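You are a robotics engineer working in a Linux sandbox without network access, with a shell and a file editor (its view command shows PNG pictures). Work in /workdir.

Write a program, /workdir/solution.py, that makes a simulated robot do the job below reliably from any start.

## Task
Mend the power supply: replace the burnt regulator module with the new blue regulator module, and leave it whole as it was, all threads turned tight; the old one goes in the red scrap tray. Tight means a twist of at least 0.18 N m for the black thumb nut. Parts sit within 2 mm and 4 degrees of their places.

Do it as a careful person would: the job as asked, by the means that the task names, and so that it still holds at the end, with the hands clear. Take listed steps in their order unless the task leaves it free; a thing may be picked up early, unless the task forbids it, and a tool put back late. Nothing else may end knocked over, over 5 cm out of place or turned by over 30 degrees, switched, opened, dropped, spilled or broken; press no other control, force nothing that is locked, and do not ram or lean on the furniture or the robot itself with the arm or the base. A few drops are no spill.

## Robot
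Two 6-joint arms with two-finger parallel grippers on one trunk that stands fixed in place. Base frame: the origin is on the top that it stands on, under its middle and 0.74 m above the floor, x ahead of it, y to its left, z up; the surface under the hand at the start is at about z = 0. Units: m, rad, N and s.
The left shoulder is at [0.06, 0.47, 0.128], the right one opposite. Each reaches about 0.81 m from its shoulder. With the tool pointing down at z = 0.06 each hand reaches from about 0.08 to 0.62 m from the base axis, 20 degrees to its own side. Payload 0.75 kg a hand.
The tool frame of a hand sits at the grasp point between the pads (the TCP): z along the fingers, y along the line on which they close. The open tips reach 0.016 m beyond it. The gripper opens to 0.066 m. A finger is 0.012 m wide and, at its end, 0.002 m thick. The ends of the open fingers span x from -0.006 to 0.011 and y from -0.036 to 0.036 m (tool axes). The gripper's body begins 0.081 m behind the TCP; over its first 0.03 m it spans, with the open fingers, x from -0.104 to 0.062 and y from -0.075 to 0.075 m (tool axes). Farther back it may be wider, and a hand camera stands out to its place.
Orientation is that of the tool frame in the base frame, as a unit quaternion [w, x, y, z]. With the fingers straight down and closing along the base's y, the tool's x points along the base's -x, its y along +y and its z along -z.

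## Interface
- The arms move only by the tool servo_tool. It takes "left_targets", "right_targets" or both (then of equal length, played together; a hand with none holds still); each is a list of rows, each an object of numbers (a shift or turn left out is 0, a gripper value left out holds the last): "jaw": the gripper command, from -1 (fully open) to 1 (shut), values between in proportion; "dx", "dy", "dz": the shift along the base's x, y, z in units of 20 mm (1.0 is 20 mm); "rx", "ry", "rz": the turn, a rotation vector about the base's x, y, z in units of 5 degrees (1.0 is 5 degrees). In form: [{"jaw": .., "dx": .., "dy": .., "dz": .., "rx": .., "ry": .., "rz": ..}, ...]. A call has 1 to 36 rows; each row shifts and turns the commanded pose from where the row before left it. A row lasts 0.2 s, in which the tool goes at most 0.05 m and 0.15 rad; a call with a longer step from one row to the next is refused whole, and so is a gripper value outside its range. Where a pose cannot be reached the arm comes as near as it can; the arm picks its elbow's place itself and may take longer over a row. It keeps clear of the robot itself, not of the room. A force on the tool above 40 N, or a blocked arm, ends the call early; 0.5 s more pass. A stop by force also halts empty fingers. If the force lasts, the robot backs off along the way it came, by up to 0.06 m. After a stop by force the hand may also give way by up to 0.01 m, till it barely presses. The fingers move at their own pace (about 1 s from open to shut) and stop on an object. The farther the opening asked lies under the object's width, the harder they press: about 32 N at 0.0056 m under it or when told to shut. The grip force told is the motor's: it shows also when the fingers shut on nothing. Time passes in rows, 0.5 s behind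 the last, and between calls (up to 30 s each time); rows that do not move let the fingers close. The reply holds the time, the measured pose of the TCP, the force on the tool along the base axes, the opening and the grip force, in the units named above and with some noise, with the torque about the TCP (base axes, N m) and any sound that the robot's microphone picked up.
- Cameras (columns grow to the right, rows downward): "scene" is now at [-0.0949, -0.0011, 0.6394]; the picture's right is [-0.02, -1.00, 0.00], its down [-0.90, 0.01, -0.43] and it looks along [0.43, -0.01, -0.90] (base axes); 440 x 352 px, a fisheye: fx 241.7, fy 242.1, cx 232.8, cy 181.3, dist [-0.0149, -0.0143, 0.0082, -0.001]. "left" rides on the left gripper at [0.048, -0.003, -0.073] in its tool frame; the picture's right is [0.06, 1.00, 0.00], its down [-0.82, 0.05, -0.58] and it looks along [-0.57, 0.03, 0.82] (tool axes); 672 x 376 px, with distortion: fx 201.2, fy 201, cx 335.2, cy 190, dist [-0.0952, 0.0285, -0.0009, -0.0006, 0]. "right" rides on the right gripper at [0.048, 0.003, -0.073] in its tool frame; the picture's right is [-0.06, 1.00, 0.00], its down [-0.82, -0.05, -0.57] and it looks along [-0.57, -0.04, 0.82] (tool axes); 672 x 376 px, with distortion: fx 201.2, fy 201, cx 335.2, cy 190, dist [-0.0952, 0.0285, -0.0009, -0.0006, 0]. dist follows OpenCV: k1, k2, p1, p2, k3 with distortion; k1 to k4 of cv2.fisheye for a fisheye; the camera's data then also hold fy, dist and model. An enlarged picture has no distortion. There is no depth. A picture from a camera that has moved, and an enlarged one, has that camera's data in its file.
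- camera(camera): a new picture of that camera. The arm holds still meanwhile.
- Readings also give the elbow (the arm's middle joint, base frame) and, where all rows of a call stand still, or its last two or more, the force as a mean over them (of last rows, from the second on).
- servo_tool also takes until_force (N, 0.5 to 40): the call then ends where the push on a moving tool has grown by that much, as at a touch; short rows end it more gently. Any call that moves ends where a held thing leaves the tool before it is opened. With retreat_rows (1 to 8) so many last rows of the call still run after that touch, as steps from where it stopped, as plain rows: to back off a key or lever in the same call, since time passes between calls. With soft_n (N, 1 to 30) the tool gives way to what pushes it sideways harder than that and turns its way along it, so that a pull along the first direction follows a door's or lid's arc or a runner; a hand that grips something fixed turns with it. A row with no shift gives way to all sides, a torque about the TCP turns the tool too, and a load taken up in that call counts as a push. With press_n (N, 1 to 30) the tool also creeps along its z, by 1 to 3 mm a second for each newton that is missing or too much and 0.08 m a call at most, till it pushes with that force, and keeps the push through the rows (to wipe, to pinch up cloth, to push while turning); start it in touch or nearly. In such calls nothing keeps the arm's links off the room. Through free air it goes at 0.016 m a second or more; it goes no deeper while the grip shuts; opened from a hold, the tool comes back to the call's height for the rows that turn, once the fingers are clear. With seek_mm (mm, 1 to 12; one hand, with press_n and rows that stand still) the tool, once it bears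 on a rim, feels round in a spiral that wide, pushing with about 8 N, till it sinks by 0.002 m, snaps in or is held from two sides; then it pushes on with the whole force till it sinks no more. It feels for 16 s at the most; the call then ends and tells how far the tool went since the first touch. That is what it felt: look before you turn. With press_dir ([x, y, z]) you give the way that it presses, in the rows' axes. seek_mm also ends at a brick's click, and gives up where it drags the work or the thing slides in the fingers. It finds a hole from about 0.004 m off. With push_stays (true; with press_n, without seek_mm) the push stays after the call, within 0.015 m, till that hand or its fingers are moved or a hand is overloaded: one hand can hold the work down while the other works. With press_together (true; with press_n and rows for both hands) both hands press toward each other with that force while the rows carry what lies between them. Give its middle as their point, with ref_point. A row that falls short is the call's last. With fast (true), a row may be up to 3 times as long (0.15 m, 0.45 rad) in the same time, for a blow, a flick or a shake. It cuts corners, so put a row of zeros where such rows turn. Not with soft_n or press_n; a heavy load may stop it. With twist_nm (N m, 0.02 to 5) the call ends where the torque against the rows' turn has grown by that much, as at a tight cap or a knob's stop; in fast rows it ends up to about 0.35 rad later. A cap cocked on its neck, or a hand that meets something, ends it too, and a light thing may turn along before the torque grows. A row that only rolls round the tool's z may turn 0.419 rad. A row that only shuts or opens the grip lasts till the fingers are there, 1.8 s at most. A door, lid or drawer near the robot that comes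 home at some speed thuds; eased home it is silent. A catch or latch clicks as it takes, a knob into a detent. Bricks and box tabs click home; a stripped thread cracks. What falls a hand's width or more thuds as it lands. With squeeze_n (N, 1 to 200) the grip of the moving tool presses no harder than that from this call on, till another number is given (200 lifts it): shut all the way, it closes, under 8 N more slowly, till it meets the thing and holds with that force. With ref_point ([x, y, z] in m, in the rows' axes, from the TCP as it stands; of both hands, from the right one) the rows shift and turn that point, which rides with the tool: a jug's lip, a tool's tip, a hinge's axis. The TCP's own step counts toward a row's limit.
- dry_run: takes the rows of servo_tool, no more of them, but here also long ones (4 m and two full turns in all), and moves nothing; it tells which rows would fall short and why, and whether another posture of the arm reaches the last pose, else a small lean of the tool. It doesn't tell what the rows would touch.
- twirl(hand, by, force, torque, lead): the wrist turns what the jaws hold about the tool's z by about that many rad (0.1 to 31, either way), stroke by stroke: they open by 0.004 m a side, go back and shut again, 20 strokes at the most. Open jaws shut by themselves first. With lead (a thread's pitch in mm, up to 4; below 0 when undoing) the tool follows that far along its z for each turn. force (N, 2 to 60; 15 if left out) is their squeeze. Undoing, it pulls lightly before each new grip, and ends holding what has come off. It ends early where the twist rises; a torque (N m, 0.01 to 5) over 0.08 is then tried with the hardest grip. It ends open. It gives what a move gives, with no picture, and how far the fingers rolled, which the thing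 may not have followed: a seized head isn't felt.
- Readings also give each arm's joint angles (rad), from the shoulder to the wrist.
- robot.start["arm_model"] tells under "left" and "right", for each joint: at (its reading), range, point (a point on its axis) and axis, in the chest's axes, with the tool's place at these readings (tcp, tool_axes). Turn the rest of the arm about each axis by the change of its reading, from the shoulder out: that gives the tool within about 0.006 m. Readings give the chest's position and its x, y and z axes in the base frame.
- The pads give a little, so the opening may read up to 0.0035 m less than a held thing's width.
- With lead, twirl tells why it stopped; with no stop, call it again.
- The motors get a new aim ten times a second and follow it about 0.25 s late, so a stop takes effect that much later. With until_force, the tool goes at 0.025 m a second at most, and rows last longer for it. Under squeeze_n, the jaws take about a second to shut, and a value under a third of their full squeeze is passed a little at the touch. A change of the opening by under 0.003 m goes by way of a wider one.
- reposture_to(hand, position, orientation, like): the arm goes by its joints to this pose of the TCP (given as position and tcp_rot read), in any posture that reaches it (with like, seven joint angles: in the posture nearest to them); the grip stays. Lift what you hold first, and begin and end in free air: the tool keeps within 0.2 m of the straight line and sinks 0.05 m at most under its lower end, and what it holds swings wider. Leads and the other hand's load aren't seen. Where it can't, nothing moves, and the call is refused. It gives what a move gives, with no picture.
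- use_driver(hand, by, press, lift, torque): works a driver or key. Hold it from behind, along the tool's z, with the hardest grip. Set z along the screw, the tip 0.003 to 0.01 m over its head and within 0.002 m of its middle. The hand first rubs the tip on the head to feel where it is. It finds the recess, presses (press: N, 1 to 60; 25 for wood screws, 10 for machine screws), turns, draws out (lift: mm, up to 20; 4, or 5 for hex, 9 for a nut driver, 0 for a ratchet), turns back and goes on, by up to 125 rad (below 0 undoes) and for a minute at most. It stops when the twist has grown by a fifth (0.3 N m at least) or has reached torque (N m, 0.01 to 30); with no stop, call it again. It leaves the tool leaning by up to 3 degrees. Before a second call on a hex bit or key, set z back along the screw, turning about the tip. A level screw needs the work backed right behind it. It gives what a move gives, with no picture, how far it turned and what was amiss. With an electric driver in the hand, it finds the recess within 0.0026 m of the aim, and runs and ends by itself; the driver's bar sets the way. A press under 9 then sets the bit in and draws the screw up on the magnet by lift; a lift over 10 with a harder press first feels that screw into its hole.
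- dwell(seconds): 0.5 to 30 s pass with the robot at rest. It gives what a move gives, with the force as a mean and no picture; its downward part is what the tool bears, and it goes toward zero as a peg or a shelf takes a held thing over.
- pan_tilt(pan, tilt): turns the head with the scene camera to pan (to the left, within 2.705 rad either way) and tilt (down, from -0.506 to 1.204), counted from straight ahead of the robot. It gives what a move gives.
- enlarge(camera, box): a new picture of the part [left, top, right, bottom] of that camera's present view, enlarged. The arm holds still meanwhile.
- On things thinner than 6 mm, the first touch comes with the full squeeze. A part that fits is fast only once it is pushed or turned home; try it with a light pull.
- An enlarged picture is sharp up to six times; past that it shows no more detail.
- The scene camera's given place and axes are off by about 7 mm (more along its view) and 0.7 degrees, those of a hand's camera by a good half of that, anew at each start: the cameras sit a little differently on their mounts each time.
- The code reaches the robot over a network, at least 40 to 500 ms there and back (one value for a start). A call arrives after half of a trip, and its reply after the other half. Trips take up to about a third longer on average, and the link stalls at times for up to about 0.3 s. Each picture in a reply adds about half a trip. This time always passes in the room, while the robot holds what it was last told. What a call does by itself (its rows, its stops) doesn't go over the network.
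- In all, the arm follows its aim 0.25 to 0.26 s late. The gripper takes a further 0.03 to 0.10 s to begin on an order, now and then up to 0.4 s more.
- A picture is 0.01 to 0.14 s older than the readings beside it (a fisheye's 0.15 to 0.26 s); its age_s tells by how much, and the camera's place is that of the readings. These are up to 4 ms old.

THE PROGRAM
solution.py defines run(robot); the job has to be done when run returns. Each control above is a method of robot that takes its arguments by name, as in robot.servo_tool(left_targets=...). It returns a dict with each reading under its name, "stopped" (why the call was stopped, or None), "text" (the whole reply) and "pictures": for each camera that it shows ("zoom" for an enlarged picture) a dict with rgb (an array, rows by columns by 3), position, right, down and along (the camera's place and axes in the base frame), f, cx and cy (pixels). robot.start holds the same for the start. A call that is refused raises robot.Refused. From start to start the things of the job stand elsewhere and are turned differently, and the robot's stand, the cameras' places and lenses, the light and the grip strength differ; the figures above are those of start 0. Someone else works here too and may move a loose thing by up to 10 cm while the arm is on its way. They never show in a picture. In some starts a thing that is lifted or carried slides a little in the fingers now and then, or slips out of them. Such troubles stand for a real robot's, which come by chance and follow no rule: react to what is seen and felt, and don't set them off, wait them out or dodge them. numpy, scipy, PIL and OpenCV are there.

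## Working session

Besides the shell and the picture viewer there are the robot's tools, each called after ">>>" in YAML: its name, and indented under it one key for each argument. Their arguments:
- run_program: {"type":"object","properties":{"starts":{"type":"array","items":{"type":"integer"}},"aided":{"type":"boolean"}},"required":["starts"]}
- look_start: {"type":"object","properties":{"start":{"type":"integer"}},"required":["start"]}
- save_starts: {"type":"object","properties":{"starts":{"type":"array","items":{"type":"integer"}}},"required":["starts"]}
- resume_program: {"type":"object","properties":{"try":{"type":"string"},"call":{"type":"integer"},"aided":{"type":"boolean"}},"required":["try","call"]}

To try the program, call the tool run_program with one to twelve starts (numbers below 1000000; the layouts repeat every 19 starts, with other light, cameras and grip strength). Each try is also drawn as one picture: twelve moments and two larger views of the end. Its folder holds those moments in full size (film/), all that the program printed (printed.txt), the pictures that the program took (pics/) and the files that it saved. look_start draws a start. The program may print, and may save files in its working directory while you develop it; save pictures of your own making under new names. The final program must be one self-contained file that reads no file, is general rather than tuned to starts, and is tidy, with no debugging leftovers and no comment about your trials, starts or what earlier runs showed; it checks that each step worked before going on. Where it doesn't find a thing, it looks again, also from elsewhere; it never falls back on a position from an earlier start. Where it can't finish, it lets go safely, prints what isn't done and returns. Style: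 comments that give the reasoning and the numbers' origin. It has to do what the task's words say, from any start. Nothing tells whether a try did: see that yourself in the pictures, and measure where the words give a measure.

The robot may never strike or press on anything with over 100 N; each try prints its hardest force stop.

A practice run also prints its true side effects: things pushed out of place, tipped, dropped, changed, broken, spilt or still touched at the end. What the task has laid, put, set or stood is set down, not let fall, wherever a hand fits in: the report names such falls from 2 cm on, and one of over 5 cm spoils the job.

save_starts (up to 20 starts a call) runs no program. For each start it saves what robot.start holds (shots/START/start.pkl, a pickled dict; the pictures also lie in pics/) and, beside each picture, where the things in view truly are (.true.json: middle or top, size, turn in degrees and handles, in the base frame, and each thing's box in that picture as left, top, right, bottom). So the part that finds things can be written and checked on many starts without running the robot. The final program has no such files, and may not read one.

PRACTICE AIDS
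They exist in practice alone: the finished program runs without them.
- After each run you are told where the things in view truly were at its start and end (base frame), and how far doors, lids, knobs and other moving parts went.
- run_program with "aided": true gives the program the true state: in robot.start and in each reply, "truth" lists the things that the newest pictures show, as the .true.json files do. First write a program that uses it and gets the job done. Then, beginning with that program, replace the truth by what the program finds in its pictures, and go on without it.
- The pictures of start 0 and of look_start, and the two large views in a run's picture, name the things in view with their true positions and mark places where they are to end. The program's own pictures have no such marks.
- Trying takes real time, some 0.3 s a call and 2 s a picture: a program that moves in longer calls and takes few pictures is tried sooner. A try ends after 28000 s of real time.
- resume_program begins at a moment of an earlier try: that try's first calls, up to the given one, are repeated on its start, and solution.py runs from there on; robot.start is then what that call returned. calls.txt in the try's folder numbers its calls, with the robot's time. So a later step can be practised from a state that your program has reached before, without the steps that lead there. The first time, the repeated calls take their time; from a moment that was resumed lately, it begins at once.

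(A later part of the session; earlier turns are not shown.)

```bash
cd /workdir && sed -n 201,681p src/g_job.py
```

```text
                return
            if not self.can_slide(self.space(*self.with_parts(self.cover)), home):
                break
            self.slide_supply(home)
        if norm(left[:2]) > 0.045 or abs(left[5]) > 27 * DEG:
            raise Trouble("the supply does not go back to its place")

    def nearest_first(self, grips, pose):
        """Steep grips first, and of these the one that turns the wrist the least."""
        out = turn((0, 0, self.outward(pose[:3, 3])))[:, 0]
        return sorted(grips, key=lambda grip: round((pose @ grip.pose)[2, 2], 2) + 0.004 * (pose @ grip.pose)[:3, 0] @ out)

    # ---- the new module: from lying anyhow to lying on its side

    def side_poses(self, space, near, count=30):
        """Poses on its side from which the new module can be taken for plugging in."""
        rest = self.new.rests[MODULE_DOWNS.index(ON_SIDE)]
        pointing = np.arctan2(*(rest @ PLUG_GRIP.pose)[1::-1, 2])
        poses, tried = [], []
        for spot in self.spots(space, 0.05, near):
            if len(poses) < count and all(norm(spot - other) > 0.05 for other in tried):
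                tried.append(spot)
                for off in np.array([35, 60, 85, -35, -60, -85]) * DEG:
                    pose = standing(*spot[:2], self.outward(spot) + off - pointing) @ rest
                    if (self.leaves_room(self.new, pose) and all(
                            self.room_for(space, pose @ spin(x=slip) @ PLUG_GRIP.pose, PLUG_GRIP.opening) > 0.01
                            for slip in (-4 * DEG, 4 * DEG))):
                        poses.append(pose)
        return poses

    def transfer(self, space, grips, start, ends):
        """A grip and one of some poses such that the hand has room at both ends, or None."""
        rooms = {grip: self.room_for(space, start @ grip.pose, grip.opening) for grip in steep(grips, start)
                 if any(steep([grip], end) for end in ends[:1])}
        for need, end in itertools.product((0.011, 0.007), ends):
            for grip in sorted(rooms, key=lambda grip: max((start @ grip.pose)[2, 2], (end @ grip.pose)[2, 2])):
                if rooms[grip] > need and self.room_for(space, end @ grip.pose, grip.opening) > need:
                    return grip, end
        return None

    def turn_new_module(self):
        """Lay the new module on its side; where it lies cramped, it is first moved into the open."""
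        module = self.new
        if self.held:
            self.lay_aside()
        for _ in range(5):
            self.locate(module)
            space = self.space(module)
            if module.lies(ON_SIDE) and self.best_grip(module, [PLUG_GRIP], space=space):
                return
            sides = self.side_poses(space, module.pose[:3, 3])
            move = self.transfer(space, MODULE_GRIPS, module.pose, sides)
            spots = self.spots(space, 0.07, module.pose[:3, 3])[:40:8]
            for spot, rest, yaw in itertools.product(spots, module.rests[:2], np.arange(8) * np.pi / 4):
                if move:
                    break
                stage = standing(*spot[:2], self.outward(spot) + yaw) @ rest
                if self.transfer(space, MODULE_GRIPS, stage, sides[:10]):
                    move = self.transfer(space, MODULE_GRIPS, module.pose, [stage])
            if not move:
                raise Trouble("there is no room to turn the new module")
            log('move', MODULE_GRIPS.index(move[0]), move[0].width, (module.pose @ move[0].pose)[:3, 2], (move[1] @ move[0].pose)[:3, 2], move[1][:3, 3])  #D
            self.take(module, move[0])
            self.set_down(move[1])
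        raise Trouble("the new module does not stay on its side")

    # ---- laying parts aside

    def hinders_plugging(self, thing, pose, module, margin):
        """Whether a part at a pose is in the way of the slanted hand that holds the new module at a pose."""
        tool = inverse(pose) @ module @ PLUG_GRIP.pose
        return near_box(thing.solid, np.vstack([place(tool @ shift(z=-back), PLUG_HAND) for back in (0, BACK)]), margin)

    def leaves_room(self, thing, pose, margin=0.025):
        """Whether a part at a pose leaves room for plugging the new module in and for laying the cover aside."""
        if self.new.mount is not None:
            return True
        loose = {part: part.pose for part in (self.new, *self.nuts) if part.mount is None and part.pose is not None}
        loose[thing] = pose

        def harmless(part, pose):
            modules = [self.chassis.pose @ SEAT] + [loose[other] for other in loose if other is self.new is not part]
            return not any(self.hinders_plugging(part, pose, module, margin) for module in modules)

        def vacant(berth):
            return not any(near_box(COVER, place(inverse(berth) @ at, part.solid.corners), 0.02) for part, at in loose.items())

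        return harmless(thing, pose) and (thing is self.cover or self.cover.mount is None or not self.berths or
                                          any(vacant(berth) and harmless(self.cover, berth) for berth in self.berths))

    def lies_aside(self, thing):
        """Whether a part lies upright on the mat and out of the way, as it may not after a fall."""
        return (abs(thing.pose[2, 3] - thing.rests[0][2, 3]) < 4 * MM and thing.pose[2, 2] > np.cos(4 * DEG)
                and self.leaves_room(thing, thing.pose, 0.012))

    def poses_aside(self, thing, grip, margin, space):
        """Upright poses on the mat for a part, with a margin (m) of bare mat round it, the best first."""
        points = hull(thing.solid)
        for spot in self.spots(space, points[:, 1].max() + margin, thing.pose[:3, 3]):
            for yaw in np.array([0, 30, -30, 60, -60, 90, -90]) * DEG:
                pose = standing(*spot[:2], heading(thing.pose) + yaw) @ thing.rests[0]
                if (space.room(place(pose, points)).min() > margin and place(pose, points)[:, 1].max() < HAND_LIMIT - 0.01
                        and self.room_for(space, pose @ grip.pose, grip.opening) > 0.0075):
                    yield pose

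    def spot_aside(self, thing, grip, margins):
        space = self.space(thing)
        for margin in margins:
            for pose in self.poses_aside(thing, grip, margin, space):
                if self.leaves_room(thing, pose):
                    return pose
        self.berths = []  # the next try need not keep them free
        raise Trouble(f"there is no room to lay {thing.name} aside")

    def resting_pose(self, floors):
        """The best way to put the held module down on one of some floors: as low as the hand's slant allows."""
        module, space, found = self.held, self.space(), []
        along, closing = (inverse(self.in_hand)[:3, k] for k in (2, 1))
        for floor, lean, yaw in itertools.product(floors, (0, 25, -25, 45, -45), np.arange(8) * np.pi / 4):
            pose = floor @ spin(z=yaw) @ module.resting(turn(closing * lean * DEG) @ along)
            tool = self.tool_for(pose)
            room = self.room_for(space, tool, self.grip.opening)
            if room > 0.004:
                strain = norm(self.arm.posture(tool) - self.arm.posture(self.middle))
                height = place(pose, module.solid.middle)[2] + 0.1 * abs(lean) * MM * (abs(along[2]) < 0.9)
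                found.append((min(room, 0.011) - 0.0005 * strain - 0.5 * height + 0.00005 * abs(lean), pose))
        if not found:
            raise Trouble(f"there is no room to put {module.name} down")
        return max(found, key=lambda pair: pair[0])[1]

    def lay_aside(self):
        """Set what the hand holds down on the mat."""
        thing = self.held
        self.regard()
        if thing is self.cover:
            pose = self.spot_aside(thing, self.grip, COVER_MARGINS)
        elif thing in self.nuts:
            pose = self.spun(self.spot_aside(thing, NUT_GRIP, NUT_MARGINS), 0)
        else:
            pose = self.resting_pose([frame(spot) for spot in self.spots(self.space(), 0.06, thing.pose[:3, 3])[:20:5]])
        self.set_down(pose)

    # ---- opening the supply

    def spun(self, pose, roll):
        """A nut's pose, taken to be turned so that gripping it puts the last joint at an angle."""
        return standing(*pose[:2, 3], heading(self.upright(pose[:3, 3], roll) @ inverse(NUT_GRIP.pose)), pose[2, 3])

    def reach_for_nut(self, nut, roll, grip):
        self.locate(self.cover)
        nut.mount = inverse(self.cover.pose) @ self.spun(nut.pose, roll)
        self.record(self.cover, self.cover.pose)
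        self.reach_for(nut, grip, self.cover)

    def regrip_nut(self, nut, roll, grip=NUT_GRIP):
        """Open the fingers round a nut on its stud, roll them to an angle and centre them on it anew.

        Returns how high the nut stands over the cover.
        """
        arm, self.held = self.arm, None
        arm.jaws(grip.opening - 3 * MM)
        if not arm.anchored:
            arm.anchor()
        arm.roll_to(roll)
        view = self.look_at(nut, nut.pose, 8 * MM)
        leeway = (0.01, 0.01, 0.005, 0.005, 0.005, 0.001)
        fit = self.measure(nut, view, nut.pose, leeway) or best_of(
            self.measure(nut, view, shift(x, y) @ nut.pose, leeway) for x, y in itertools.product((-5 * MM, 0, 5 * MM), repeat=2))
        if not fit:
            raise Trouble("a thumb nut is not where it was")
        nut.pose, nut.mount[2, 3] = self.spun(fit.pose, roll), (inverse(self.cover.pose) @ fit.pose)[2, 3]
        log('nut', nut.mount[2, 3] / MM - 73, mmdeg(gap(nut.pose @ grip.pose, arm.pose)))  #D
        # The soft arm wanders by 2 mm as it rolls, which does no harm.
        if norm(gap(nut.pose @ grip.pose, arm.pose)[:3]) > 2.5 * MM:
            arm.trim(nut.pose @ grip.pose, (0, 0, 0), 1.5 * MM, 1)
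            log('    trimmed', mmdeg(gap(nut.pose @ grip.pose, arm.pose)))  #D
        return nut.mount[2, 3] - COVER_TOP

    def comes_off(self, nut):
        """Pull the held nut up a little. If its thread still holds, the light supply's end comes along."""
        arm, cover, start = self.arm, self.cover, self.arm.pose
        for lead in (7 * MM, 10 * MM, 13 * MM):
            self.move(shift(z=lead) @ start, 0.003, free=False)
            log('pull', mmdeg(gap(start, arm.pose)), arm.force)  #D
            if gap(start, arm.pose)[2] > 5.5 * MM:
                fit = self.measure(cover, self.look_at(cover, cover.pose), cover.pose)
                log('pulled', fit and (inverse(fit.pose) @ nut.pose)[2, 3] / MM - 73)  #D
                if fit and (inverse(fit.pose) @ nut.pose)[2, 3] > nut.mount[2, 3] + 3.5 * MM:
                    return True
                break
        self.move(start, 0.003, free=False)
        nut.pose = arm.pose @ self.in_hand
        return False

    def undo_nut(self, nut):
        arm = self.arm
        if nut.mount is not None:
            self.reach_for_nut(nut, 1.0, WRENCH_GRIP)
            self.grasp(nut, WRENCH_GRIP)
            arm.roll_to(0.2, 0.1)
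            for stroke in range(14):
                rise = self.regrip_nut(nut, STROKE)
                self.grasp(nut, NUT_GRIP)
                arm.roll_to(-STROKE)
                # A nut that is free may topple off when it is let go.
                if (stroke >= 6 or rise > THREAD - 1.2 * MM) and self.comes_off(nut):
                    break
            else:
                raise Trouble("a thumb nut does not come off its stud")
            self.lift(0.02)
        if self.held:
            self.lay_aside()
        self.locate(nut)

    def handle_grip(self):
        cover = self.cover
        grip = self.best_grip(cover, self.nearest_first(COVER_GRIPS, cover.pose), space=self.space(*self.with_parts(cover)))
        if not grip:
            raise Trouble("the cover's handle is out of reach")
        return grip

    def lift_cover(self):
        cover, chassis = self.cover, self.chassis
        for _ in range(3):
            if self.held:
                self.lay_aside()
            self.locate(cover)
            if cover.mount is None and self.lies_aside(cover):
                break
            grip = self.handle_grip()
            self.spot_aside(cover, grip, COVER_MARGINS)
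            self.take(cover, grip, 0.03)
            self.move(shift(z=0.07) @ self.arm.pose)
        else:
            raise Trouble("the cover does not come to lie aside")
        # The cover looks alike from both ends; only the open chassis tells which end has the socket.
        front = chassis.front
        self.locate(chassis)
        if chassis.front @ front < 0:
            cover.pose, cover.front = cover.pose @ spin(z=np.pi), -cover.front

    # ---- changing the modules

    def scrap_old_module(self):
        old, arm = self.old, self.arm
        if not self.held:
            self.locate(self.tray)
            if old.mount is not None:
                self.locate(self.chassis)
                grip = self.best_grip(old, self.nearest_first(PULL_GRIPS, old.pose), space=self.space(old, self.chassis))
            elif self.scrapped():
                return
            else:
                self.locate(old)
                grip = self.best_grip(old, steep(MODULE_GRIPS, old.pose))
            if not grip:
                raise Trouble("the burnt module is out of reach")
            self.reach_for(old, grip, self.chassis if old.mount is not None else old)
            self.grasp(old, grip)
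            start = arm.pose
            self.move(shift(z=0.03) @ start, 0.002, free=False)  # the socket lets go at about 8 N
            if gap(start, arm.pose)[2] < 0.015:
                raise Trouble("the burnt module sticks in its socket")
            self.lift(0.02)
        else:
            self.locate(self.tray)
        self.regard()
        pose = self.resting_pose([self.tray.pose @ shift(z=TRAY_FLOOR)])
        self.travel(shift(z=0.04) @ self.tool_for(pose))
        before = self.tray.pose
        self.confirm(self.tray, 0.01)
        self.set_down(self.tray.pose @ inverse(before) @ pose)
        old.pose = None  # it settles as it likes
        if not self.scrapped():
            raise Trouble("the burnt module does not lie in the tray")

    def scrapped(self):
        """Whether something as dark and as large as the burnt module lies within the red tray."""
        self.locate(self.tray)
        view = self.look_at(self.tray, self.tray.pose)
        flat = tone(view.flatten(self.tray.pose @ shift(z=0.02), (0.045, 0.037), MM))
        redness = flat[..., 0] - flat[..., 1]
        other = cv2.morphologyEx((redness < 0.4 * np.percentile(redness, 75)).astype(np.uint8), cv2.MORPH_OPEN, np.ones((7, 7), np.uint8))
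        log('in tray', other.sum(), np.percentile(redness, [5, 25, 75]), [a.mean() - c for a, c in zip(np.nonzero(other), (37, 45))])  #D
        return 400 < other.sum() < 3000  # square millimetres; the module's faces have 700 to 1750

    def plug_new_module(self):
        new, arm, chassis = self.new, self.arm, self.chassis
        if self.held:
            self.locate(chassis)
        elif new.mount is not None:
            self.locate(chassis)
            self.reach_for(new, PLUG_GRIP, chassis)
            self.grasp(new, PLUG_GRIP)
            self.lift(0.03)
        else:
            self.align_supply()
            self.turn_new_module()
            self.take(new, PLUG_GRIP)
        self.regard()
        for height in (0.035, 0.015):
            (self.travel if height > 0.02 else self.move)(self.tool_for(chassis.pose @ shift(z=height) @ SEAT))
            self.regard()
            self.confirm(chassis, margin=0)

        def push(goal):
            for lead in np.arange(-6, 22, 3) * MM:  # the contacts snap home at about 12 N
                self.move(shift(z=-lead) @ goal, 0.002, free=False)
                log('plug', round(lead / MM), mmdeg(gap(goal, arm.pose)), arm.force)  #D
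                height = gap(goal, arm.pose)[2]
                if arm.snapped or lead > 6 * MM and height > 6 * MM:  # or it stands on the socket's rim
                    break
            return arm.snapped or height < MM

        self.insert(chassis.pose @ SEAT, 0.013, push)
        self.move(shift(z=-3 * MM) @ arm.pose, 0.003, free=False)  # ease the push before the fingers open
        new.mount = SEAT
        self.let_go(chassis.pose @ SEAT)
        self.confirm(chassis, 0.01, 0)
        view = self.look_at(new, new.pose)
        fit = best_of(self.measure(new, view, shift(z=up) @ new.pose, (3 * MM, 3 * MM, 5 * MM, DEG, DEG, DEG)) for up in (0, 5 * MM))
        log('seated', fit and six(inverse(new.pose) @ fit.pose))  #D
        if not fit or gap(new.pose, fit.pose)[2] > 2.5 * MM:
            raise Trouble("the new module is not home in its socket")

    # ---- closing the supply

    def put_cover_on(self):
        cover, chassis = self.cover, self.chassis
        if cover.mount is None:
            if not self.held:
                self.locate(chassis)
                self.locate(cover)
                space = self.space(cover, *self.with_parts(chassis))
                grip = self.best_grip(cover, [
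                    grip for grip in self.nearest_first(COVER_GRIPS, chassis.pose)
                    if min(self.room_for(space, shift(z=up) @ chassis.pose @ grip.pose, grip.opening, 0) for up in (0, 0.09)) > 0.01
                ], space=space)
                if not grip:
                    raise Trouble("the cover's handle is out of reach")
                self.take(cover, grip, 0.04)
            self.regard()
            # The cover hides what lies below it. A look from beside errs by 3 mm, but tells whether the chassis is still there.
            before = chassis.pose
            self.locate(chassis)
            if norm(gap(before, chassis.pose)[:3]) > 7 * MM:
                self.lay_aside()
                raise Trouble("the chassis is not where it was")
            self.record(chassis, before)
            self.travel(shift(z=0.09) @ self.tool_for(chassis.pose))
            self.regard()
            # On the studs' tips it would stand 14 mm high, on one of them 7 mm.
            self.insert(chassis.pose, 0.022, lambda goal: self.lower(goal) < 3.5 * MM)
            cover.mount = np.eye(4)
            self.let_go(chassis.pose)
        self.locate(cover)
        log('cover on', six(cover.pose))  #D
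        if abs(cover.pose[2, 3]) > 3.5 * MM or cover.pose[2, 2] < np.cos(2.5 * DEG):
            cover.mount = None
            raise Trouble("the cover does not sit on the chassis")

    def start_nut(self, nut, stud):
        """Put a nut over its stud and give it a first turn."""
        cover = self.cover
        if self.held:
            self.locate(cover)
        else:
            self.locate(nut)
            space = self.space(nut)
            nut.pose = max((self.spun(nut.pose, roll) for roll in (0, -0.8, 0.8, -1.6, 1.6)),
                           key=lambda pose: min(self.room_for(space, pose @ NUT_GRIP.pose, NUT_GRIP.opening), 0.0085))
            self.take(nut, NUT_GRIP)
        self.regard()

        def seat():
            return self.spun(cover.pose @ stud @ shift(z=COVER_TOP + THREAD - MM), 0.15 - STROKE)

        self.travel(shift(z=0.025) @ self.tool_for(seat()))
        self.confirm(cover)
        # On the stud's tip it would stand 5 mm higher.
        self.insert(seat(), 0.011, lambda goal: self.lower(goal) < 2.5 * MM)
        nut.pose = seat()
        nut.mount = inverse(cover.pose) @ nut.pose
        self.arm.roll_to(STROKE, 0.16, twist_nm=0.1)

    def fasten_nut(self, nut, stud):
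        if nut.mount is None:
            self.start_nut(nut, stud)
        else:
            self.reach_for_nut(nut, 0, NUT_GRIP)
        for _ in range(14):
            rise = self.regrip_nut(nut, -STROKE)
            self.grasp(nut, NUT_GRIP)
            # A stop by twist swings the wrist back a little, so it only tells that the nut is down.
            if self.arm.roll_to(STROKE, 0.16, twist_nm=0.1) and rise < THREAD / 2 and self.tighten(nut):
                self.locate(self.cover)
                return
        self.let_go(nut.pose)
        self.undo_nut(nut)
        raise Trouble("a thumb nut does not run down its stud")

    def tighten(self, nut):
        """Turn a nut in small steps till the twist, less the wrist's own friction, is enough."""
        arm = self.arm

        def step():
            arm.play(arm.roll_rows(0.05) + [STILL] * 2)
            log('twist', arm.twist, arm.opening)  #D
            return arm.twist

        self.regrip_nut(nut, -0.8, WRENCH_GRIP)
        friction = np.median([step() for _ in range(5)])
        self.grasp(nut, WRENCH_GRIP)
        # The twist grows by 0.04 N m a step, so two readings in a row rule out noise.
        twists = [step()]
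        while len(twists) < 30:
            twists.append(step())
            if np.mean(twists[-2:]) - friction > TIGHT - 0.02:
                print(f"a thumb nut is tightened to {twists[-1] - friction:.2f} N m")
                self.held = None
                arm.jaws(WRENCH_GRIP.opening)
                self.move(shift(z=BACK) @ arm.pose, 0.006)
                return True
        return False

    # ---- the order of work, and what to do when a step fails

    def steps(self):
        (far, near), (far_stud, near_stud) = self.nuts, STUDS
        return [("get ready", self.prepare),
                ("bring the supply within reach", self.align_supply),
                ("turn the new module on its side", self.turn_new_module),
                ("undo the first nut", lambda: self.undo_nut(far)),
                ("undo the second nut", lambda: self.undo_nut(near)),
                ("lift the cover off", self.lift_cover),
                ("put the burnt module in the scrap tray", self.scrap_old_module),
                ("plug the new module in", self.plug_new_module),
                ("put the cover on", self.put_cover_on),
                ("fasten the first nut", lambda: self.fasten_nut(far, far_stud)),
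                ("fasten the second nut", lambda: self.fasten_nut(near, near_stud)),
                ("put the supply back in its place", self.restore_supply),
                ("take the hand clear", lambda: self.travel(self.middle))]

    def recover(self, keep_hold):
        """Get the hand free after a trouble. A loose part may stay in it for another try."""
        arm, thing = self.arm, self.held
        if not arm.anchored:
            arm.anchor()
        if thing and thing.mount is not None:
            pose = frame(self.chassis.pose[:3, 3], turn((0, 0, heading(self.chassis.pose)))) @ thing.mount
            self.move(shift(z=min(0, self.tool_for(pose)[2, 3] - arm.pose[2, 3])) @ arm.pose, 0.003, free=False)
            self.let_go(pose)
        elif thing and not keep_hold:
            self.lay_aside()

    def perform(self, step):
        """Do a step, trying it up to six times; returns whether it was done."""
        for attempt in range(7):
            try:
                if attempt:
                    self.recover(keep_hold=attempt % 2 == 1)
                if attempt < 6:
                    step()
                    return True
            except (Trouble, self.robot.Refused) as trouble:
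                print(f"trouble: {trouble}")
                log('TROUBLE', trouble, traceback.format_exc().count('File'), [l.strip()[-30:] for l in traceback.format_exc().split('\n') if 'File' in l][1:])  #D
                if not isinstance(trouble, Trouble):
                    self.arm.forget_command()
        return False


def run(robot):
    job = Job(robot)
    steps = job.steps()
    for done, (_, step) in enumerate(steps):
        if not job.perform(step):
            job.perform(steps[-1][1])
            print("Not done: " + "; ".join(name for name, _ in steps[done:-1]))
            return
    print("The power supply is mended.")
```

```bash
cd /workdir && cat src/x_dbg.py src/x_run.py mk.sh build.sh L S F R.py src/x_e30.py src/x_e31.py; cat dev.py; python3 layouts.py | head -60
```

```text
import pickle, os, time
from PIL import Image
np.set_printoptions(precision=2, suppress=True, linewidth=170)
def truth(r,name): return [t for t in r['truth'] if t['name']==name and 'centre' in t]
def save(name,obj): pickle.dump(obj,open(name,'wb'))
def load(name): return pickle.load(open(name,'rb'))
def six(T): return np.r_[T[:3,3]/MM,turn_vector(T)/DEG]
def mmdeg(g): return np.r_[g[:3]/MM,g[3:]/DEG]
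def said(r): return [l for l in r['text'].split('\n') if not l.startswith(('left_','right_','chest','head','t:','left joints','right joints'))]
def show(a,tag='',goal=None):
    print(tag,'t',a.reply['t'],'p',a.pose[:3,3]/MM,'' if goal is None else 'err %s'%mmdeg(gap(goal,a.pose)),'F',a.force,'M',a.torque,'w',a.opening,a.grip_force,a.reply['stopped'] or '',said(a.reply) or '')
def draw(view,T,E,scale=1,col=(0,255,0),im=None):
    if im is None: im=cv2.resize(view.rgb,None,fx=scale,fy=scale,interpolation=cv2.INTER_CUBIC)
    for u in view.project(place(T,E[:,:3])):
        if np.abs(u).max()<5000: cv2.circle(im,tuple(int(round(x)) for x in ((u+.5)*scale-.5)*16),12,col,-1,cv2.LINE_AA,4)
    return im
def keep(a,name,**extra):
    save(name,dict(arm={k:v for k,v in a.__dict__.items() if k not in('robot','chain','reply')},chain=a.chain.__dict__,**extra))
def restore(robot,name,side='left'):
    d=load(name); a=Arm.__new__(Arm); a.__dict__.update(d['arm']); a.robot=robot
    a.chain=Chain.__new__(Chain); a.chain.__dict__.update(d['chain'])
    if robot: 
        a.reply=robot.start
        if side+'_position' in robot.start: a.note(robot.start)
    return a,d
def vd(v): return dict(v.__dict__)
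def dv(d):
    v=View.__new__(View); v.__dict__.update(d); return v

# ---- debugging harness
KLOG=[]; ROBOT=None; COUNT=[0]; TRUTH={}; NAMES={'the chassis':'power supply chassis','the cover':'power supply cover','the scrap tray':'red scrap tray','the new module':'blue regulator module','the burnt module':'burnt regulator module','a thumb nut':'black thumb nut'}
class Spy:
    def __init__(s,r,n=0): s.r=r; s.start=r.start; s.Refused=r.Refused; s.n=n; s.t=0
    def __getattr__(s,k):
        f=getattr(s.r,k)
        def g(**kw):
            out=f(**kw); s.n+=1; s.t=out.get('t',s.t)
            if out.get('truth'): TRUTH['now']=out['truth']
            h=[l for l in said(out) if l.startswith('heard')]
            if h or out.get('stopped'): log('!!',k,h,out.get('stopped'))
            return out
        return g
def log(*a):
    print('[%d]'%(ROBOT.n if ROBOT else 0),*[round(float(x),4) if isinstance(x,(float,np.floating)) else x for x in a],file=LOG,flush=True)
def dump(name,**kw): save('%s%d.pkl'%(name,ROBOT.n),kw)
def sketch(view,thing,pose,others,E=None):
    if not ROBOT: return
    im=draw(view,pose,thing.solid.edges(view,pose,others) if E is None else E,col=(255,0,0)); k=0
    while os.path.exists('f%04d_%d.jpg'%(ROBOT.n,k)): k+=1
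    Image.fromarray(im).save('f%04d_%d.jpg'%(ROBOT.n,k),quality=88)
    if not k: save('v%04d.pkl'%ROBOT.n,dict(view=vd(view),name=thing.name,pose=pose,others=[p for _,p in others]))
def check(job,thing):
    c=place(thing.pose,thing.solid.middle); T=[t for t in TRUTH.get('now',[]) if t['name']==NAMES[thing.name] and 'centre' in t]
    if T: t=min(T,key=lambda t:norm(c-t['centre'])); log('   truth',thing.name,c/MM,'off',(c-t['centre'])/MM,'yaw',round(t['yaw'],1))
def pack(job):
    ix=lambda t:None if t is None else job.things.index(t)
    d={k:v for k,v in job.__dict__.items() if k not in('robot','arm','things','chassis','cover','tray','new','old','nuts','bench','head','views','held','grip')}
    return dict(d=d,things=[{k:v for k,v in t.__dict__.items() if k in('pose','mount','front')} for t in job.things],heights=job.bench and job.bench.heights,head=job.head and vd(job.head),views=[vd(v) for v in job.views],held=ix(job.held),grip=job.grip and job.grip.__dict__,n=ROBOT.n,
      arm={k:v for k,v in job.arm.__dict__.items() if k not in('robot','chain','reply')},start=job.start0)
def unpack(robot,f):
    p=load(f); live=robot.start; robot.start=p['start']; job=Job(robot); job.__dict__.update(p['d']); job.arm.__dict__.update(p['arm'])
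    for t,x in zip(job.things,p['things']): t.__dict__.update(x)
    if p['heights'] is not None: job.bench=Bench.__new__(Bench); job.bench.heights=p['heights']
    job.head=p['head'] and dv(p['head']); job.views=[dv(v) for v in p['views']]; job.held=None if p['held'] is None else job.things[p['held']]
    if p['grip']: job.grip=Grip.__new__(Grip); job.grip.__dict__.update(p['grip'])
    robot.n=p['n']
    if 'left_position' in live: job.arm.note(live)
    return job
import sys, traceback
LOG=sys.stdout
def run(robot):
    global ROBOT,LOG
    LOG=open('log.txt','w'); ROBOT=robot=Spy(robot); first=0
    if 'left' in robot.start['pictures'] and 'right' in robot.start['pictures'] and robot.start.get('t',1)==0: job=Job(robot); job.start0={k:v for k,v in robot.start.items() if k!='truth'}
    else: job=unpack(robot,RESUME); first=int(RESUME[-6:-4])
    for k,(name,step) in list(enumerate(job.steps()))[first:LAST]:
        save('klog.pkl',KLOG); save('state%02d.pkl'%k,pack(job)); log('=====',k,name,robot.t,'cpu',time.process_time())
        try:
            if not job.perform(step): raise Trouble('gave up')
        except Exception as e:
            log(traceback.format_exc()); print('FAILED',k,name,robot.n,repr(e)); return
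    save('state%02d.pkl'%(k+1),pack(job)); log('===== end',robot.t,'cpu',time.process_time())
PERFORM=lambda job,step: step()
#!/bin/bash
# mk.sh LAST [resume state file] [extra files]: debug build
cd /workdir; L=$1; R=$2; shift; shift
echo "LAST=$L; RESUME='/workdir/$R'" > /tmp/cfg.py
./build.sh src/x_dbg.py src/x_run.py /tmp/cfg.py "$@"
#!/bin/bash
cd /workdir; cat src/[a-w]_*.py "$@" > solution.py; python3 -c "import ast;ast.parse(open('solution.py').read())"
#!/bin/bash
# L run [from-call]: show a run's log
cat /workdir/runs/$1*/log.txt | awk -v n=${2:-0} '{ if (match($0,/^\[[0-9]+\]/)) c=substr($0,2,RLENGTH-2)+0; if (c>=n) print }' | sed 's/array(//g; s/  */ /g' | cut -c1-190
#!/bin/bash
# S run: steps and troubles of all starts of a run
for d in /workdir/runs/$1*; do echo "## $(basename $d)"; grep -a "TROUBLE\|!!\|===== end\|Error" $d/log.txt | sed "s/on.py//g; s/[\"']//g; s/  */ /g" | cut -c1-${2:-170}; done
#!/bin/bash
# F run name...: montage of overlays
cd /workdir; R=$1; shift
python3 - "$R" "$@" <<'P'
import sys,glob,cv2,numpy as np
from PIL import Image
d=glob.glob('runs/'+sys.argv[1]+'*')[0]; ims=[]
for a in sys.argv[2:]:
    n,_,k=a.partition('_'); im=np.array(Image.open(d+'/f%04d_%s.jpg'%(int(n),k or 0))); im=(255*(im/255.)**.7).astype(np.uint8); cv2.putText(im,a,(5,20),0,.6,(255,255,0),1); ims.append(im)
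cols=min(2 if len(ims)<5 else 3,len(ims)); h,w=378,672; W=np.zeros((h*((len(ims)+cols-1)//cols),w*cols,3),np.uint8)
for j,i in enumerate(ims): i=i[:h,:w]; W[j//cols*h:j//cols*h+i.shape[0],j%cols*w:j%cols*w+i.shape[1]]=i
Image.fromarray(W).save('v/m.png')
P
class Ed:
    def __init__(s,f): s.p='/workdir/src/'+f+'.py'; s.s=open(s.p).read()
    def __call__(s,a,b):
        assert a and s.s.count(a)==1,(s.s.count(a),a)
        s.s=s.s.replace(a,b); open(s.p,'w').write(s.s)
    def span(s,a,b,new):
        "replace from a up to (not including) b"
        assert s.s.count(a)==1,(s.s.count(a),a); i=s.s.index(a); j=s.s.index(b,i+1) if b else len(s.s)
        s.s=s.s[:i]+new+s.s[j:]; open(s.p,'w').write(s.s)
def run(robot):
    global ROBOT,LOG
    LOG=open('log.txt','w'); ROBOT=robot=Spy(robot); job=unpack(robot,RESUME); arm=job.arm
    log(arm.joints,arm.command,arm.bias,arm.chain.low,arm.chain.high,arm.chain.links(arm.joints)[1])
    def play(rows,**o):
        for k in range(0,len(rows),6):
            r=arm.note(robot.servo_tool(left_targets=rows[k:k+6],**o)); log(arm.joints,r['left_joint angles'],said(r),arm.force)
    def follow(path,**o):
        for q in path[::6]: log('plan',q)
        play(arm.rows(arm.commands(path))+[STILL])
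    arm.follow=follow
    job.travel(job.vantages(place(job.cover.pose,COVER.middle),.12+1.3*job.cover.radius)[0])
def run(robot):
    global ROBOT,LOG
    LOG=open('log.txt','w'); ROBOT=robot=Spy(robot); job=Job(robot); arm=job.arm
    right = Arm(robot, "right"); right.anchor(); right.follow(right.swing(right.posture(standing(0.28, -0.42, 0, 0.27) @ DOWN)))
    arm.anchor(); job.swing_to(job.middle); rng=np.random.default_rng(0); out=[]
    while len(out)<500:
        r=rng.uniform(.13,.5) if len(out)%2 else rng.uniform(.13,.3); a=rng.uniform(-1.75,.1); p=job.shoulder+(r*np.cos(a),r*np.sin(a),0); p[2]=rng.uniform(.015,.2)
        b=rng.uniform(0,6.3); T=frame(p)@spin(*rng.uniform(0,1)*np.array([np.cos(b),np.sin(b),0]))@spin(z=rng.uniform(-3.2,3.2))@DOWN
        q=arm.posture(T)
        if q is None: continue
        P=place(T,hand_points(.05))
        if P[:,2].min()<0 or P[:,1].max()>HAND_LIMIT or arm.chain.links(q)[1][2,1]>ELBOW_LIMIT: continue
        c=arm.command; rows=arm.rows(arm.swing(q)[1::2]+[q]); arm.command=c
        if len(rows)>36: continue
        t=robot.dry_run(left_targets=rows)['text']; out.append((q,len(rows),t))
    save('dry.pkl',dict(out=out,chain=arm.chain.__dict__))
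import glob
for f in sorted(glob.glob('/workdir/src/[a-w]_*.py'))+['/workdir/src/x_dbg.py','/workdir/src/x_run.py']: exec(compile(open(f).read(),f,'exec'))
def grid(ims,out='m',cols=3,scale=1):
    h=max(i.shape[0] for i in ims);w=max(i.shape[1] for i in ims);rows=(len(ims)+cols-1)//cols
    W=np.zeros((h*rows,w*cols,3),np.uint8)
    for j,i in enumerate(ims):
        if i.ndim==2: i=np.dstack([i]*3)
        W[j//cols*h:j//cols*h+i.shape[0],j%cols*w:j%cols*w+i.shape[1]]=i
    if scale!=1: W=cv2.resize(W,None,fx=scale,fy=scale,interpolation=cv2.INTER_AREA if scale<1 else cv2.INTER_CUBIC)
    Image.fromarray(W).save('/workdir/v/'+out+'.png')
def gam(im,g=.55): return (255*(im/255.)**g).astype(np.uint8)
def tri(V,pts,F=np.eye(4),cols=3,w=672,h=378):
    "triangulate montage pixel coordinates; result in frame F (mm) and ray misses"
    A=np.zeros((3,3));b=np.zeros(3);R=[]
    for x,y in pts:
        v=V[int(y//h)*cols+int(x//w)]; r=unit(v.pose[:3,:3]@np.r_[(np.array([x%w,y%h])-v.centre)/v.f,1]); P=np.eye(3)-np.outer(r,r); A+=P;b+=P@v.eye;R.append((P,v.eye))
    p=np.linalg.solve(A,b); return place(inverse(F),p)/MM, round(max(norm(P@(p-e)) for P,e in R)/MM,2)
def dimfit(make,dims,views,pose,fixed=(),reaches=(2,1.5,1,.6,.4,.4),nuis=(.3*MM,.1*DEG)):
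    "fit a Solid's dimensions (dict, mm), its pose and small per-view corrections"
    names=[k for k in dims if k not in fixed]; n=len(names); P=[np.eye(4)]*len(views); X=np.zeros((len(views),6)); d0=dict(dims)
    for reach in reaches:
        S=make(**dims); G=[(make(**{**dims,k:dims[k]+1e-3}).samples[:,:3]-S.samples[:,:3])/1e-3 for k in names]
        idx={tuple(np.round(s,9)):i for i,s in enumerate(S.samples)}
        N=n+6+6*len(views); H=np.zeros((N,N)); b=np.zeros(N); tot=m=0
        for j,v in enumerate(views):
            T=pose@nudge(X[j]); E=S.edges(v,T)
            if not len(E): continue
            I=[idx[tuple(np.round(e[:6],9))] for e in E]
            span=max(2.5,reach*MM*v.f/norm(T[:3,3]-v.eye)); im=cv2.GaussianBlur(tone(v.rgb),(0,0),max(.7,span/10))
            px,ac,wh,st=find_steps(v,im,moved(T,E),span); w=st/(1+(wh/(span/2))**2)**2; k=np.arange(len(E)),w.argmax(1); miss,w=wh[k],w[k]
            loc=(place(T,E[:,:3])-v.eye)@v.pose[:3,:3]; sl=v.f/loc[:,2:]*np.c_[ac,-(ac*loc[:,:2]).sum(1)/loc[:,2]]@v.pose[:3,:3].T@T[:3,:3]
            J=np.zeros((len(E),N)); J[:,:n]=np.array([(sl*g[I]).sum(1) for g in G]).T; J6=np.c_[sl,np.cross(E[:,:3],sl)]; J[:,n:n+6]=J6; J[:,n+6+6*j:n+12+6*j]=J6
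            H+=J.T@(J*w[:,None]); b+=J.T@(w*miss); tot+=len(E); m+=((abs(miss)<1.5)&(w>.1)).sum()
        pr=np.r_[np.full(n,1/2**2),[1/.005**2]*3,[1/.05**2]*3,np.tile([1/nuis[0]**2]*3+[1/nuis[1]**2]*3,len(views))]*4
        b[n+6:]-=pr[n+6:]*X.ravel(); x=np.linalg.solve(H+np.diag(pr),b)
        dims={**dims,**{k:dims[k]+x[i] for i,k in enumerate(names)}}; pose=pose@nudge(x[n:n+6]); X+=x[n+6:].reshape(-1,6)
    sd=np.sqrt(np.diag(np.linalg.inv(H+np.diag(pr))))
    print(m,tot,six(pose)); print(', '.join('%s=%.1f%s'%(k,dims[k],'?' if sd[i]>.3 else '') for i,k in enumerate(names)))
    return dims,pose,[pose@nudge(x) for x in X]
def colours(S,views,poses):
    out={}
    for v,T in zip(views,poses):
        u=np.mgrid[4:668:5,4:374:5].reshape(2,-1).T; r=unit(np.c_[(u-v.centre)/v.f,np.ones(len(u))]@v.pose[:3,:3].T); d,c=S.cast(T,v.eye,r)
        ok=~behind_fingers(v,v.eye+r*.2)
        for k,p in zip(np.round(c[ok]).astype(int),v.rgb[u[ok,1],u[ok,0]]): out.setdefault(tuple(map(int,k)),[]).append(p)
    for k,p in sorted(out.items(),key=lambda a:-len(a[1]))[:26]: print(k,len(p),np.median(p,0))
class Fake:
    start={}; n=0
def job_at(f):
    import glob
    return unpack(Fake(),glob.glob(f)[0])
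def mapimg(job,extra=(),scale=4):
    h=np.clip(job.bench.heights/.12,0,1); im=np.dstack([(255*(1-h)).astype(np.uint8)]*3); im=cv2.resize(im,None,fx=scale,fy=scale,interpolation=0)
    px=lambda P:(((P-Bench.CORNER)[:,1::-1]/Bench.CELL+.5)*scale).astype(np.int32)
    for t in job.things:
        if t.pose is not None: cv2.polylines(im,[cv2.convexHull(px(place(t.pose,t.solid.corners)))],True,(255,0,0))
    for P,c in extra:
        for u in px(P): cv2.circle(im,tuple(map(int,u)),1,c,-1)
    return im[::-1,::-1].copy()
def view_from(job,png,opening):
    import json,glob
    png=glob.glob(png)[0]; d=json.load(open(png[:-3]+'json')); d['rgb']=np.array(Image.open(png).convert('RGB')); a=job.arm
    tool=camera_pose(d)@inverse(a.told_mount); z=a.zero; a.zero=z*0; q=a.posture(tool,-1); a.zero=z; T=a.chain.pose(q+z)
    return View(d,T@a.mount,T,q,opening)
power supply chassis [0.314, 0.06, 0.042] [0.156, 0.106, 0.084] -56.0
power supply cover [0.314, 0.06, 0.053] [0.156, 0.106, 0.089] -56.0
blue regulator module [0.395, 0.209, 0.01] [0.038, 0.02, 0.046] -114.0
black thumb nut [0.282, 0.109, 0.079] [0.025, 0.025, 0.013] -56.0
serial card [0.298, -0.127, 0.044] [0.1, 0.012, 0.076] -90.0
video card [0.266, -0.127, 0.044] [0.1, 0.012, 0.076] -90.0
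processor card [0.33, -0.127, 0.044] [0.1, 0.012, 0.076] -90.0
memory card [0.234, -0.127, 0.044] [0.1, 0.012, 0.076] -90.0
sound card [0.362, -0.127, 0.044] [0.1, 0.012, 0.076] -90.0
program card [0.394, -0.127, 0.044] [0.1, 0.012, 0.076] -90.0
pink card holder [0.315, -0.127, 0.018] [0.116, 0.188, 0.036] -90.0
spacer sleeve [0.452, -0.077, 0.046] [0.014, 0.014, 0.081] 90.0
red scrap tray [0.43, 0.325, 0.014] [0.1, 0.084, 0.028] 133.0
0 0.314,0.060, -56|0.395,0.209,-114|0.430,0.325, 133|-|0.315,-0.127, -90
1 0.377,0.088, -28|0.220,0.002,-169|-|0.285,0.265, -90|0.315,-0.127, -90
2 0.298,0.164,-100|0.184,0.231,  20|0.279,0.355,-103|0.185,0.365, -90|-
3 0.254,0.080, -64|0.407,0.017,  -5|-|-|0.315,-0.127, -90
4 0.262,0.079, -67|0.398,0.037,-116|-|0.285,0.265, -90|0.315,-0.127, -90
5 0.395,0.104, -59|0.309,0.339,  57|0.191,0.153,  38|-|0.315,-0.127, -90
6 0.261,0.032, -92|0.270,0.183, 144|-|-|0.315,-0.127, -90
7 0.206,0.076, -94|0.244,0.376, 157|0.389,0.232,-170|0.235,0.265, -90|-
8 0.324,0.060, -80|0.199,0.243,-176|0.400,0.259, -52|0.285,0.265, -90|-
9 0.273,0.078,-121|0.288,0.362, 128|0.398,0.317,-102|0.285,0.265, -90|-
10 0.202,0.102, -54|0.409,0.232,   0|0.417,0.105, 102|0.408,0.287,-105|-
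11 0.409,0.056, -95|0.308,0.191, -17|-|-|0.315,-0.127, -90
12 0.315,0.053,-137|0.143,0.302,-143|-|-|0.315,-0.127, -90
13 0.327,0.061, -88|0.150,0.204,-133|0.412,0.215, -83|-|0.315,-0.127, -90
14 0.246,0.155, -84|0.397,0.144, 145|0.352,0.368, -51|0.235,0.365, -90|-
15 0.290,0.037, -88|0.437,0.025,  91|0.419,0.230,  96|0.285,0.266, -90|0.315,-0.127, -90
16 0.211,0.090,-105|0.363,0.157,-150|0.381,0.288, -77|0.235,0.265, -90|-
17 0.268,0.110,-122|0.430,0.114, 127|0.376,0.328, -75|0.285,0.265, -90|-
18 0.299,0.044,-108|0.206,0.316,  18|0.403,0.241, 104|-|0.315,-0.127, -90
```

```bash
cd /workdir && ls runs | tail -20; for r in 044_start3 044_start4 041_start1 041_start2; do echo == $r; ./L $r | grep -a "pull\|=====\|nut " | grep -av "truth\|fit" | head -70; done
```

```text
030_start0
031_start0
032_start0
033_start0
034_start0
035_start0
036_start0
037_start0
038_start0
039_start1
039_start2
040_start1
040_start2
041_start1
041_start3
041_start4
042_start3
043_start3
044_start3
044_start4
== 044_start3
[0] ===== 0 get ready 0 cpu 0.5699
[76] ===== 1 bring the supply within reach 127.1 cpu 17.8969
[123] ===== 2 turn the new module on its side 202.9 cpu 32.3386
[178] ===== 3 undo the first nut 300.5 cpu 39.5991
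[197] grasp a thumb nut 0.024 32.8
[202] nut -0.9354 [-1.01 -3.01 -1.63 -0.24 0.24 0.1 ]
[205] grasp a thumb nut 0.024 22.8
[210] nut -0.1723 [ 0.87 -1.68 -0.34 0.29 0.03 0.38]
[212] grasp a thumb nut 0.0226 22.8
[217] nut 0.4594 [ 0.99 -1.52 -0.7 0.19 0.05 0.1 ]
[219] grasp a thumb nut 0.023 23.1
[224] nut 1.7714 [ 0.49 -1.99 -1.04 0.11 0.08 0.3 ]
[226] grasp a thumb nut 0.0235 22.1
[231] nut 2.6267 [ 1.21 -2. -2.95 0.06 0.04 0.39]
[234] grasp a thumb nut 0.0238 22.2
[239] nut 3.3844 [ 1.23 -1.35 -2.69 0.65 0.2 0.35]
[242] grasp a thumb nut 0.0241 22.6
[247] nut 4.29 [ 0.8 -1.31 -1.65 0.83 0.45 0.79]
[249] grasp a thumb nut 0.0238 22.8
[251] pull [-0.41 1.45 8.25 0.71 0.29 -0.06] [-1.2 3.4 -4.4]
[253] pulled None
[258] nut 5.7469 [-0.56 -1.13 1.14 0.82 0.84 0.35]
[260] grasp a thumb nut 0.0227 22.4
[262] TROUBLE a thumb nut slipped out of the fingers 7 ['on.py", line 2026, in <lambda>', 'on.py", line 1799, in undo_nut', 'n.py", line 1776, in comes_off', 'lution.py", line 1084, in move'
[281] grasp a thumb nut 0.0233 32.9
[286] nut 5.1426 [ 0.02 -3.31 -3.71 -0.03 -0.34 -0.31]
[289] grasp a thumb nut 0.0236 22.6
[291] TROUBLE a thumb nut slipped out of the fingers 7 ['on.py", line 2026, in <lambda>', 'on.py", line 1799, in undo_nut', 'n.py", line 1776, in comes_off', 'lution.py", line 1084, in move'
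[307] grasp a thumb nut 0.0 25.9
[308] TROUBLE the grip on a thumb nut failed 4 ['on.py", line 2026, in <lambda>', 'on.py", line 1792, in undo_nut', 'ution.py", line 1299, in grasp']
[322] grasp a thumb nut 0.0002 25.2
[323] TROUBLE the grip on a thumb nut failed 4 ['on.py", line 2026, in <lambda>', 'on.py", line 1792, in undo_nut', 'ution.py", line 1299, in grasp']
[340] grasp a thumb nut 0.0002 25.6
[341] TROUBLE the grip on a thumb nut failed 4 ['on.py", line 2026, in <lambda>', 'on.py", line 1792, in undo_nut', 'ution.py", line 1299, in grasp']
[356] grasp a thumb nut 0.0 25.7
[357] TROUBLE the grip on a thumb nut failed 4 ['on.py", line 2026, in <lambda>', 'on.py", line 1792, in undo_nut', 'ution.py", line 1299, in grasp']
== 044_start4
[0] ===== 0 get ready 0 cpu 0.5393
[76] ===== 1 bring the supply within reach 141.4 cpu 17.7669
[114] ===== 2 turn the new module on its side 201.2 cpu 21.7854
[140] ===== 3 undo the first nut 254.9 cpu 24.837
[153] grasp a thumb nut 0.0237 33.0
[158] nut -0.3866 [ 0.26 -2.12 -1.52 0.33 0.31 0.3 ]
[161] grasp a thumb nut 0.0241 22.3
[166] nut -0.7002 [ 0.66 -3.39 1.76 0.32 0.28 0.07]
[169] grasp a thumb nut 0.023 22.0
[174] nut 0.3278 [ 0.4 -0.15 -2.23 1.02 0.46 0.29]
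[176] grasp a thumb nut 0.0237 22.3
[181] nut 1.0353 [ 0.87 -0.7 -2.82 1.09 0.6 0.19]
[184] grasp a thumb nut 0.0237 22.6
[189] nut 2.6568 [-0.15 -1.27 -1.47 1.29 0.5 0.06]
[191] grasp a thumb nut 0.0239 22.3
[196] nut 3.3656 [ 0.43 -1.01 -2.34 1.31 0.55 0.17]
[199] grasp a thumb nut 0.0238 22.9
[204] nut 4.2416 [ 1.07 -2.06 -0.2 1.23 0.48 0.25]
[206] grasp a thumb nut 0.0234 22.5
[208] pull [-0.58 1.5 6. 0.79 0.37 0.02] [-1. 2.3 -4.4]
[210] pulled None
[215] nut 5.4015 [-0.1 -1.15 2.13 1.37 0.66 0. ]
[217] grasp a thumb nut 0.0237 22.6
[219] TROUBLE a thumb nut slipped out of the fingers 7 ['on.py", line 2026, in <lambda>', 'on.py", line 1799, in undo_nut', 'n.py", line 1776, in comes_off', 'lution.py", line 1084, in move'
[239] grasp a thumb nut 0.0237 32.8
[244] nut 4.637 [-1.36 -4.41 -0.52 -0.62 0.01 0.1 ]
[247] grasp a thumb nut 0.0227 22.5
[252] nut 5.1335 [-0.01 -1.07 1.46 -0.06 0.08 0.33]
[254] grasp a thumb nut 0.023 22.0
[256] pull [ 0.11 0.9 2.81 0.25 -0.07 0.33] [-0.8 -1.2 -6. ]
[257] pull [ 0.61 0.8 8.31 0.17 -0.16 0.34] [-0.6 0.7 -4.7]
[259] pulled None
[264] nut 5.2473 [ 0.94 0.38 -0.1 0.04 0.09 0.36]
[266] grasp a thumb nut 0.0239 22.5
[268] TROUBLE a thumb nut slipped out of the fingers 7 ['on.py", line 2026, in <lambda>', 'on.py", line 1799, in undo_nut', 'n.py", line 1776, in comes_off', 'lution.py", line 1084, in move'
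[285] grasp a thumb nut 0.0221 33.0
[290] nut 4.9181 [ 0.32 -3.24 -0.06 -0.31 -0.04 0.36]
[293] grasp a thumb nut 0.024 22.3
[295] TROUBLE a thumb nut slipped out of the fingers 7 ['on.py", line 2026, in <lambda>', 'on.py", line 1799, in undo_nut', 'n.py", line 1776, in comes_off', 'lution.py", line 1084, in move'
[311] grasp a thumb nut 0.0234 32.7
[316] nut 4.7042 [-1.09 -7.79 -2.15 0.1 0.22 -0.11]
[319] grasp a thumb nut 0.0227 22.5
[324] nut 4.8022 [ 1.3 -3.05 0.86 1.16 0.3 0.34]
[327] grasp a thumb nut 0.0238 22.1
[329] pull [-0.3 3.1 4.1 0.79 0.36 0.59] [-0.3 1.3 -4.1]
[330] pull [-0.09 2.2 12.2 0.79 0.37 -0.04] [ 2.2 -7.1 1.2]
[332] pulled None
[337] TROUBLE a thumb nut is not where it was 4 ['on.py", line 2026, in <lambda>', 'on.py", line 1795, in undo_nut', '.py", line 1763, in regrip_nut']
[352] grasp a thumb nut 0.0229 33.3
[357] nut 4.6327 [-1.68 -3.8 -1.84 0.02 0.35 0.25]
[360] grasp a thumb nut 0.0243 23.3
[366] TROUBLE a thumb nut is not where it was 4 ['on.py", line 2026, in <lambda>', 'on.py", line 1795, in undo_nut', '.py", line 1763, in regrip_nut']
[386] grasp a thumb nut 0.0222 33.4
[391] nut 1.3046 [-2.16 -5.52 1.18 0.88 0.12 -0.31]
[394] grasp a thumb nut 0.024 22.5
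[399] nut 1.2117 [-0.31 -3.81 6.48 0.72 0.57 0.21]
[402] grasp a thumb nut 0.0235 22.9
[407] nut 0.8852 [ 0.73 -2.2 2.12 1.19 0.53 0.2 ]
[410] grasp a thumb nut 0.0243 22.1
[415] nut 1.482 [ 0.32 -1.42 2.76 1.26 0.84 0.39]
[418] grasp a thumb nut 0.0242 22.3
[423] nut 1.6752 [ 0.28 -1.53 -2.49 1.47 1.03 0.5 ]
[426] grasp a thumb nut 0.0226 22.2
[431] nut 2.6287 [ 1.34 -1.71 2.7 1.42 0.84 0.68]
[434] grasp a thumb nut 0.0237 22.6
[439] nut 4.0066 [ 0.48 -1.33 -3.96 2.02 1.46 0.4 ]
[442] grasp a thumb nut 0.0239 22.1
[444] pull [-0.11 4.2 8.79 0.41 0.56 -0.29] [-8.6 11.2 -2.7]
[446] pulled 14.5189
[449] in hand a thumb nut [-1.68 -0.33 -0.29 -0.85 1.78 -0.43]
== 041_start1
[0] ===== 0 get ready 0 cpu 0.3872
[76] ===== 1 bring the supply within reach 135.7 cpu 16.7917
[79] ===== 2 turn the new module on its side 140.9 cpu 18.5162
[136] ===== 3 undo the first nut 242.8 cpu 24.1767
[151] grasp a thumb nut 0.0236 33.1
[156] nut 0.7635 [-0.94 -2.12 -3.42 0.51 0.57 -0.08]
[159] grasp a thumb nut 0.0242 22.6
[164] nut 0.35 [ 2. -2.69 1.34 0.32 0.37 0.22]
[167] grasp a thumb nut 0.0227 22.6
[172] nut 0.6254 [-0.08 -0.21 0.98 1.02 0.9 0.43]
[174] grasp a thumb nut 0.0233 22.5
[179] nut 1.4602 [-0.28 -0.53 -1.16 1.01 0.91 0.15]
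[181] grasp a thumb nut 0.0237 22.7
[186] nut 2.2587 [-0.48 -1.17 -2.49 1.25 0.96 0.26]
[189] grasp a thumb nut 0.0234 22.7
[194] nut 3.5452 [ 0.48 -1.66 0.64 0.94 0.82 0.34]
[196] grasp a thumb nut 0.0235 22.0
[201] nut 4.2691 [ 0.68 -1.97 -1.06 0.81 0.82 0.28]
[203] grasp a thumb nut 0.0234 22.3
[205] pull [-0.8 1.6 7.95 0.51 0.35 0.16] [-6.8 7.1 -2.7]
[207] pulled 12.9026
[210] in hand a thumb nut [-1.97 0.07 -2.43 0.03 0.37 -0.2 ]
[214] in hand a thumb nut [-2.64 -0.2 0.41 -0.2 0.86 -0.18]
[225] ===== 4 undo the second nut 393.8 cpu 26.6635
[237] grasp a thumb nut 0.024 33.0
[242] nut -1.3627 [-0.28 -2.81 1.94 0.26 -0.02 -0.22]
[245] grasp a thumb nut 0.0231 22.5
[250] nut -0.9733 [ 0.33 -1.65 1.44 0.37 0.14 -0.02]
[252] grasp a thumb nut 0.0226 22.3
[257] nut 0.1113 [ 0.14 -1.31 0.31 0.39 0.19 0.01]
[259] grasp a thumb nut 0.0236 22.6
[264] nut 0.9311 [ 0.29 -2.01 -0.53 0.31 0.09 0.28]
[266] grasp a thumb nut 0.0235 22.1
[271] nut 2.0444 [ 0.66 -1.34 -1.73 0.42 0.02 0.38]
[273] grasp a thumb nut 0.0241 23.0
[278] nut 2.9343 [-0.16 -1.55 -2.31 0.55 0.2 0.3 ]
[281] grasp a thumb nut 0.0245 22.4
[286] nut 3.6748 [ 1.48 -1.62 -1.16 0.48 0.11 0.59]
[288] grasp a thumb nut 0.0234 22.5
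[290] pull [-0.44 1.28 4.93 0.34 0.46 0.41] [-0.4 -0.4 -4.3]
[291] pull [-0.52 1.69 8.2 0.65 0.52 0. ] [ 0.1 -0.7 -4.5]
[293] pulled 13.4648
[296] in hand a thumb nut [-1.95 -0.33 -1.49 -0.35 -0.3 0.42]
[300] in hand a thumb nut [-1.9 -0.49 -1.15 -0.72 -1.07 0.68]
[309] ===== 5 lift the cover off 538.1 cpu 28.2881
[343] ===== 6 put the burnt module in the scrap tray 594.5 cpu 29.9369
[380] ===== 7 plug the new module in 651.1 cpu 31.5855
[533] ===== 8 put the cover on 914.9 cpu 49.6114
== 041_start2cat: '/workdir/runs/041_start2*/log.txt': No such file or directory
```

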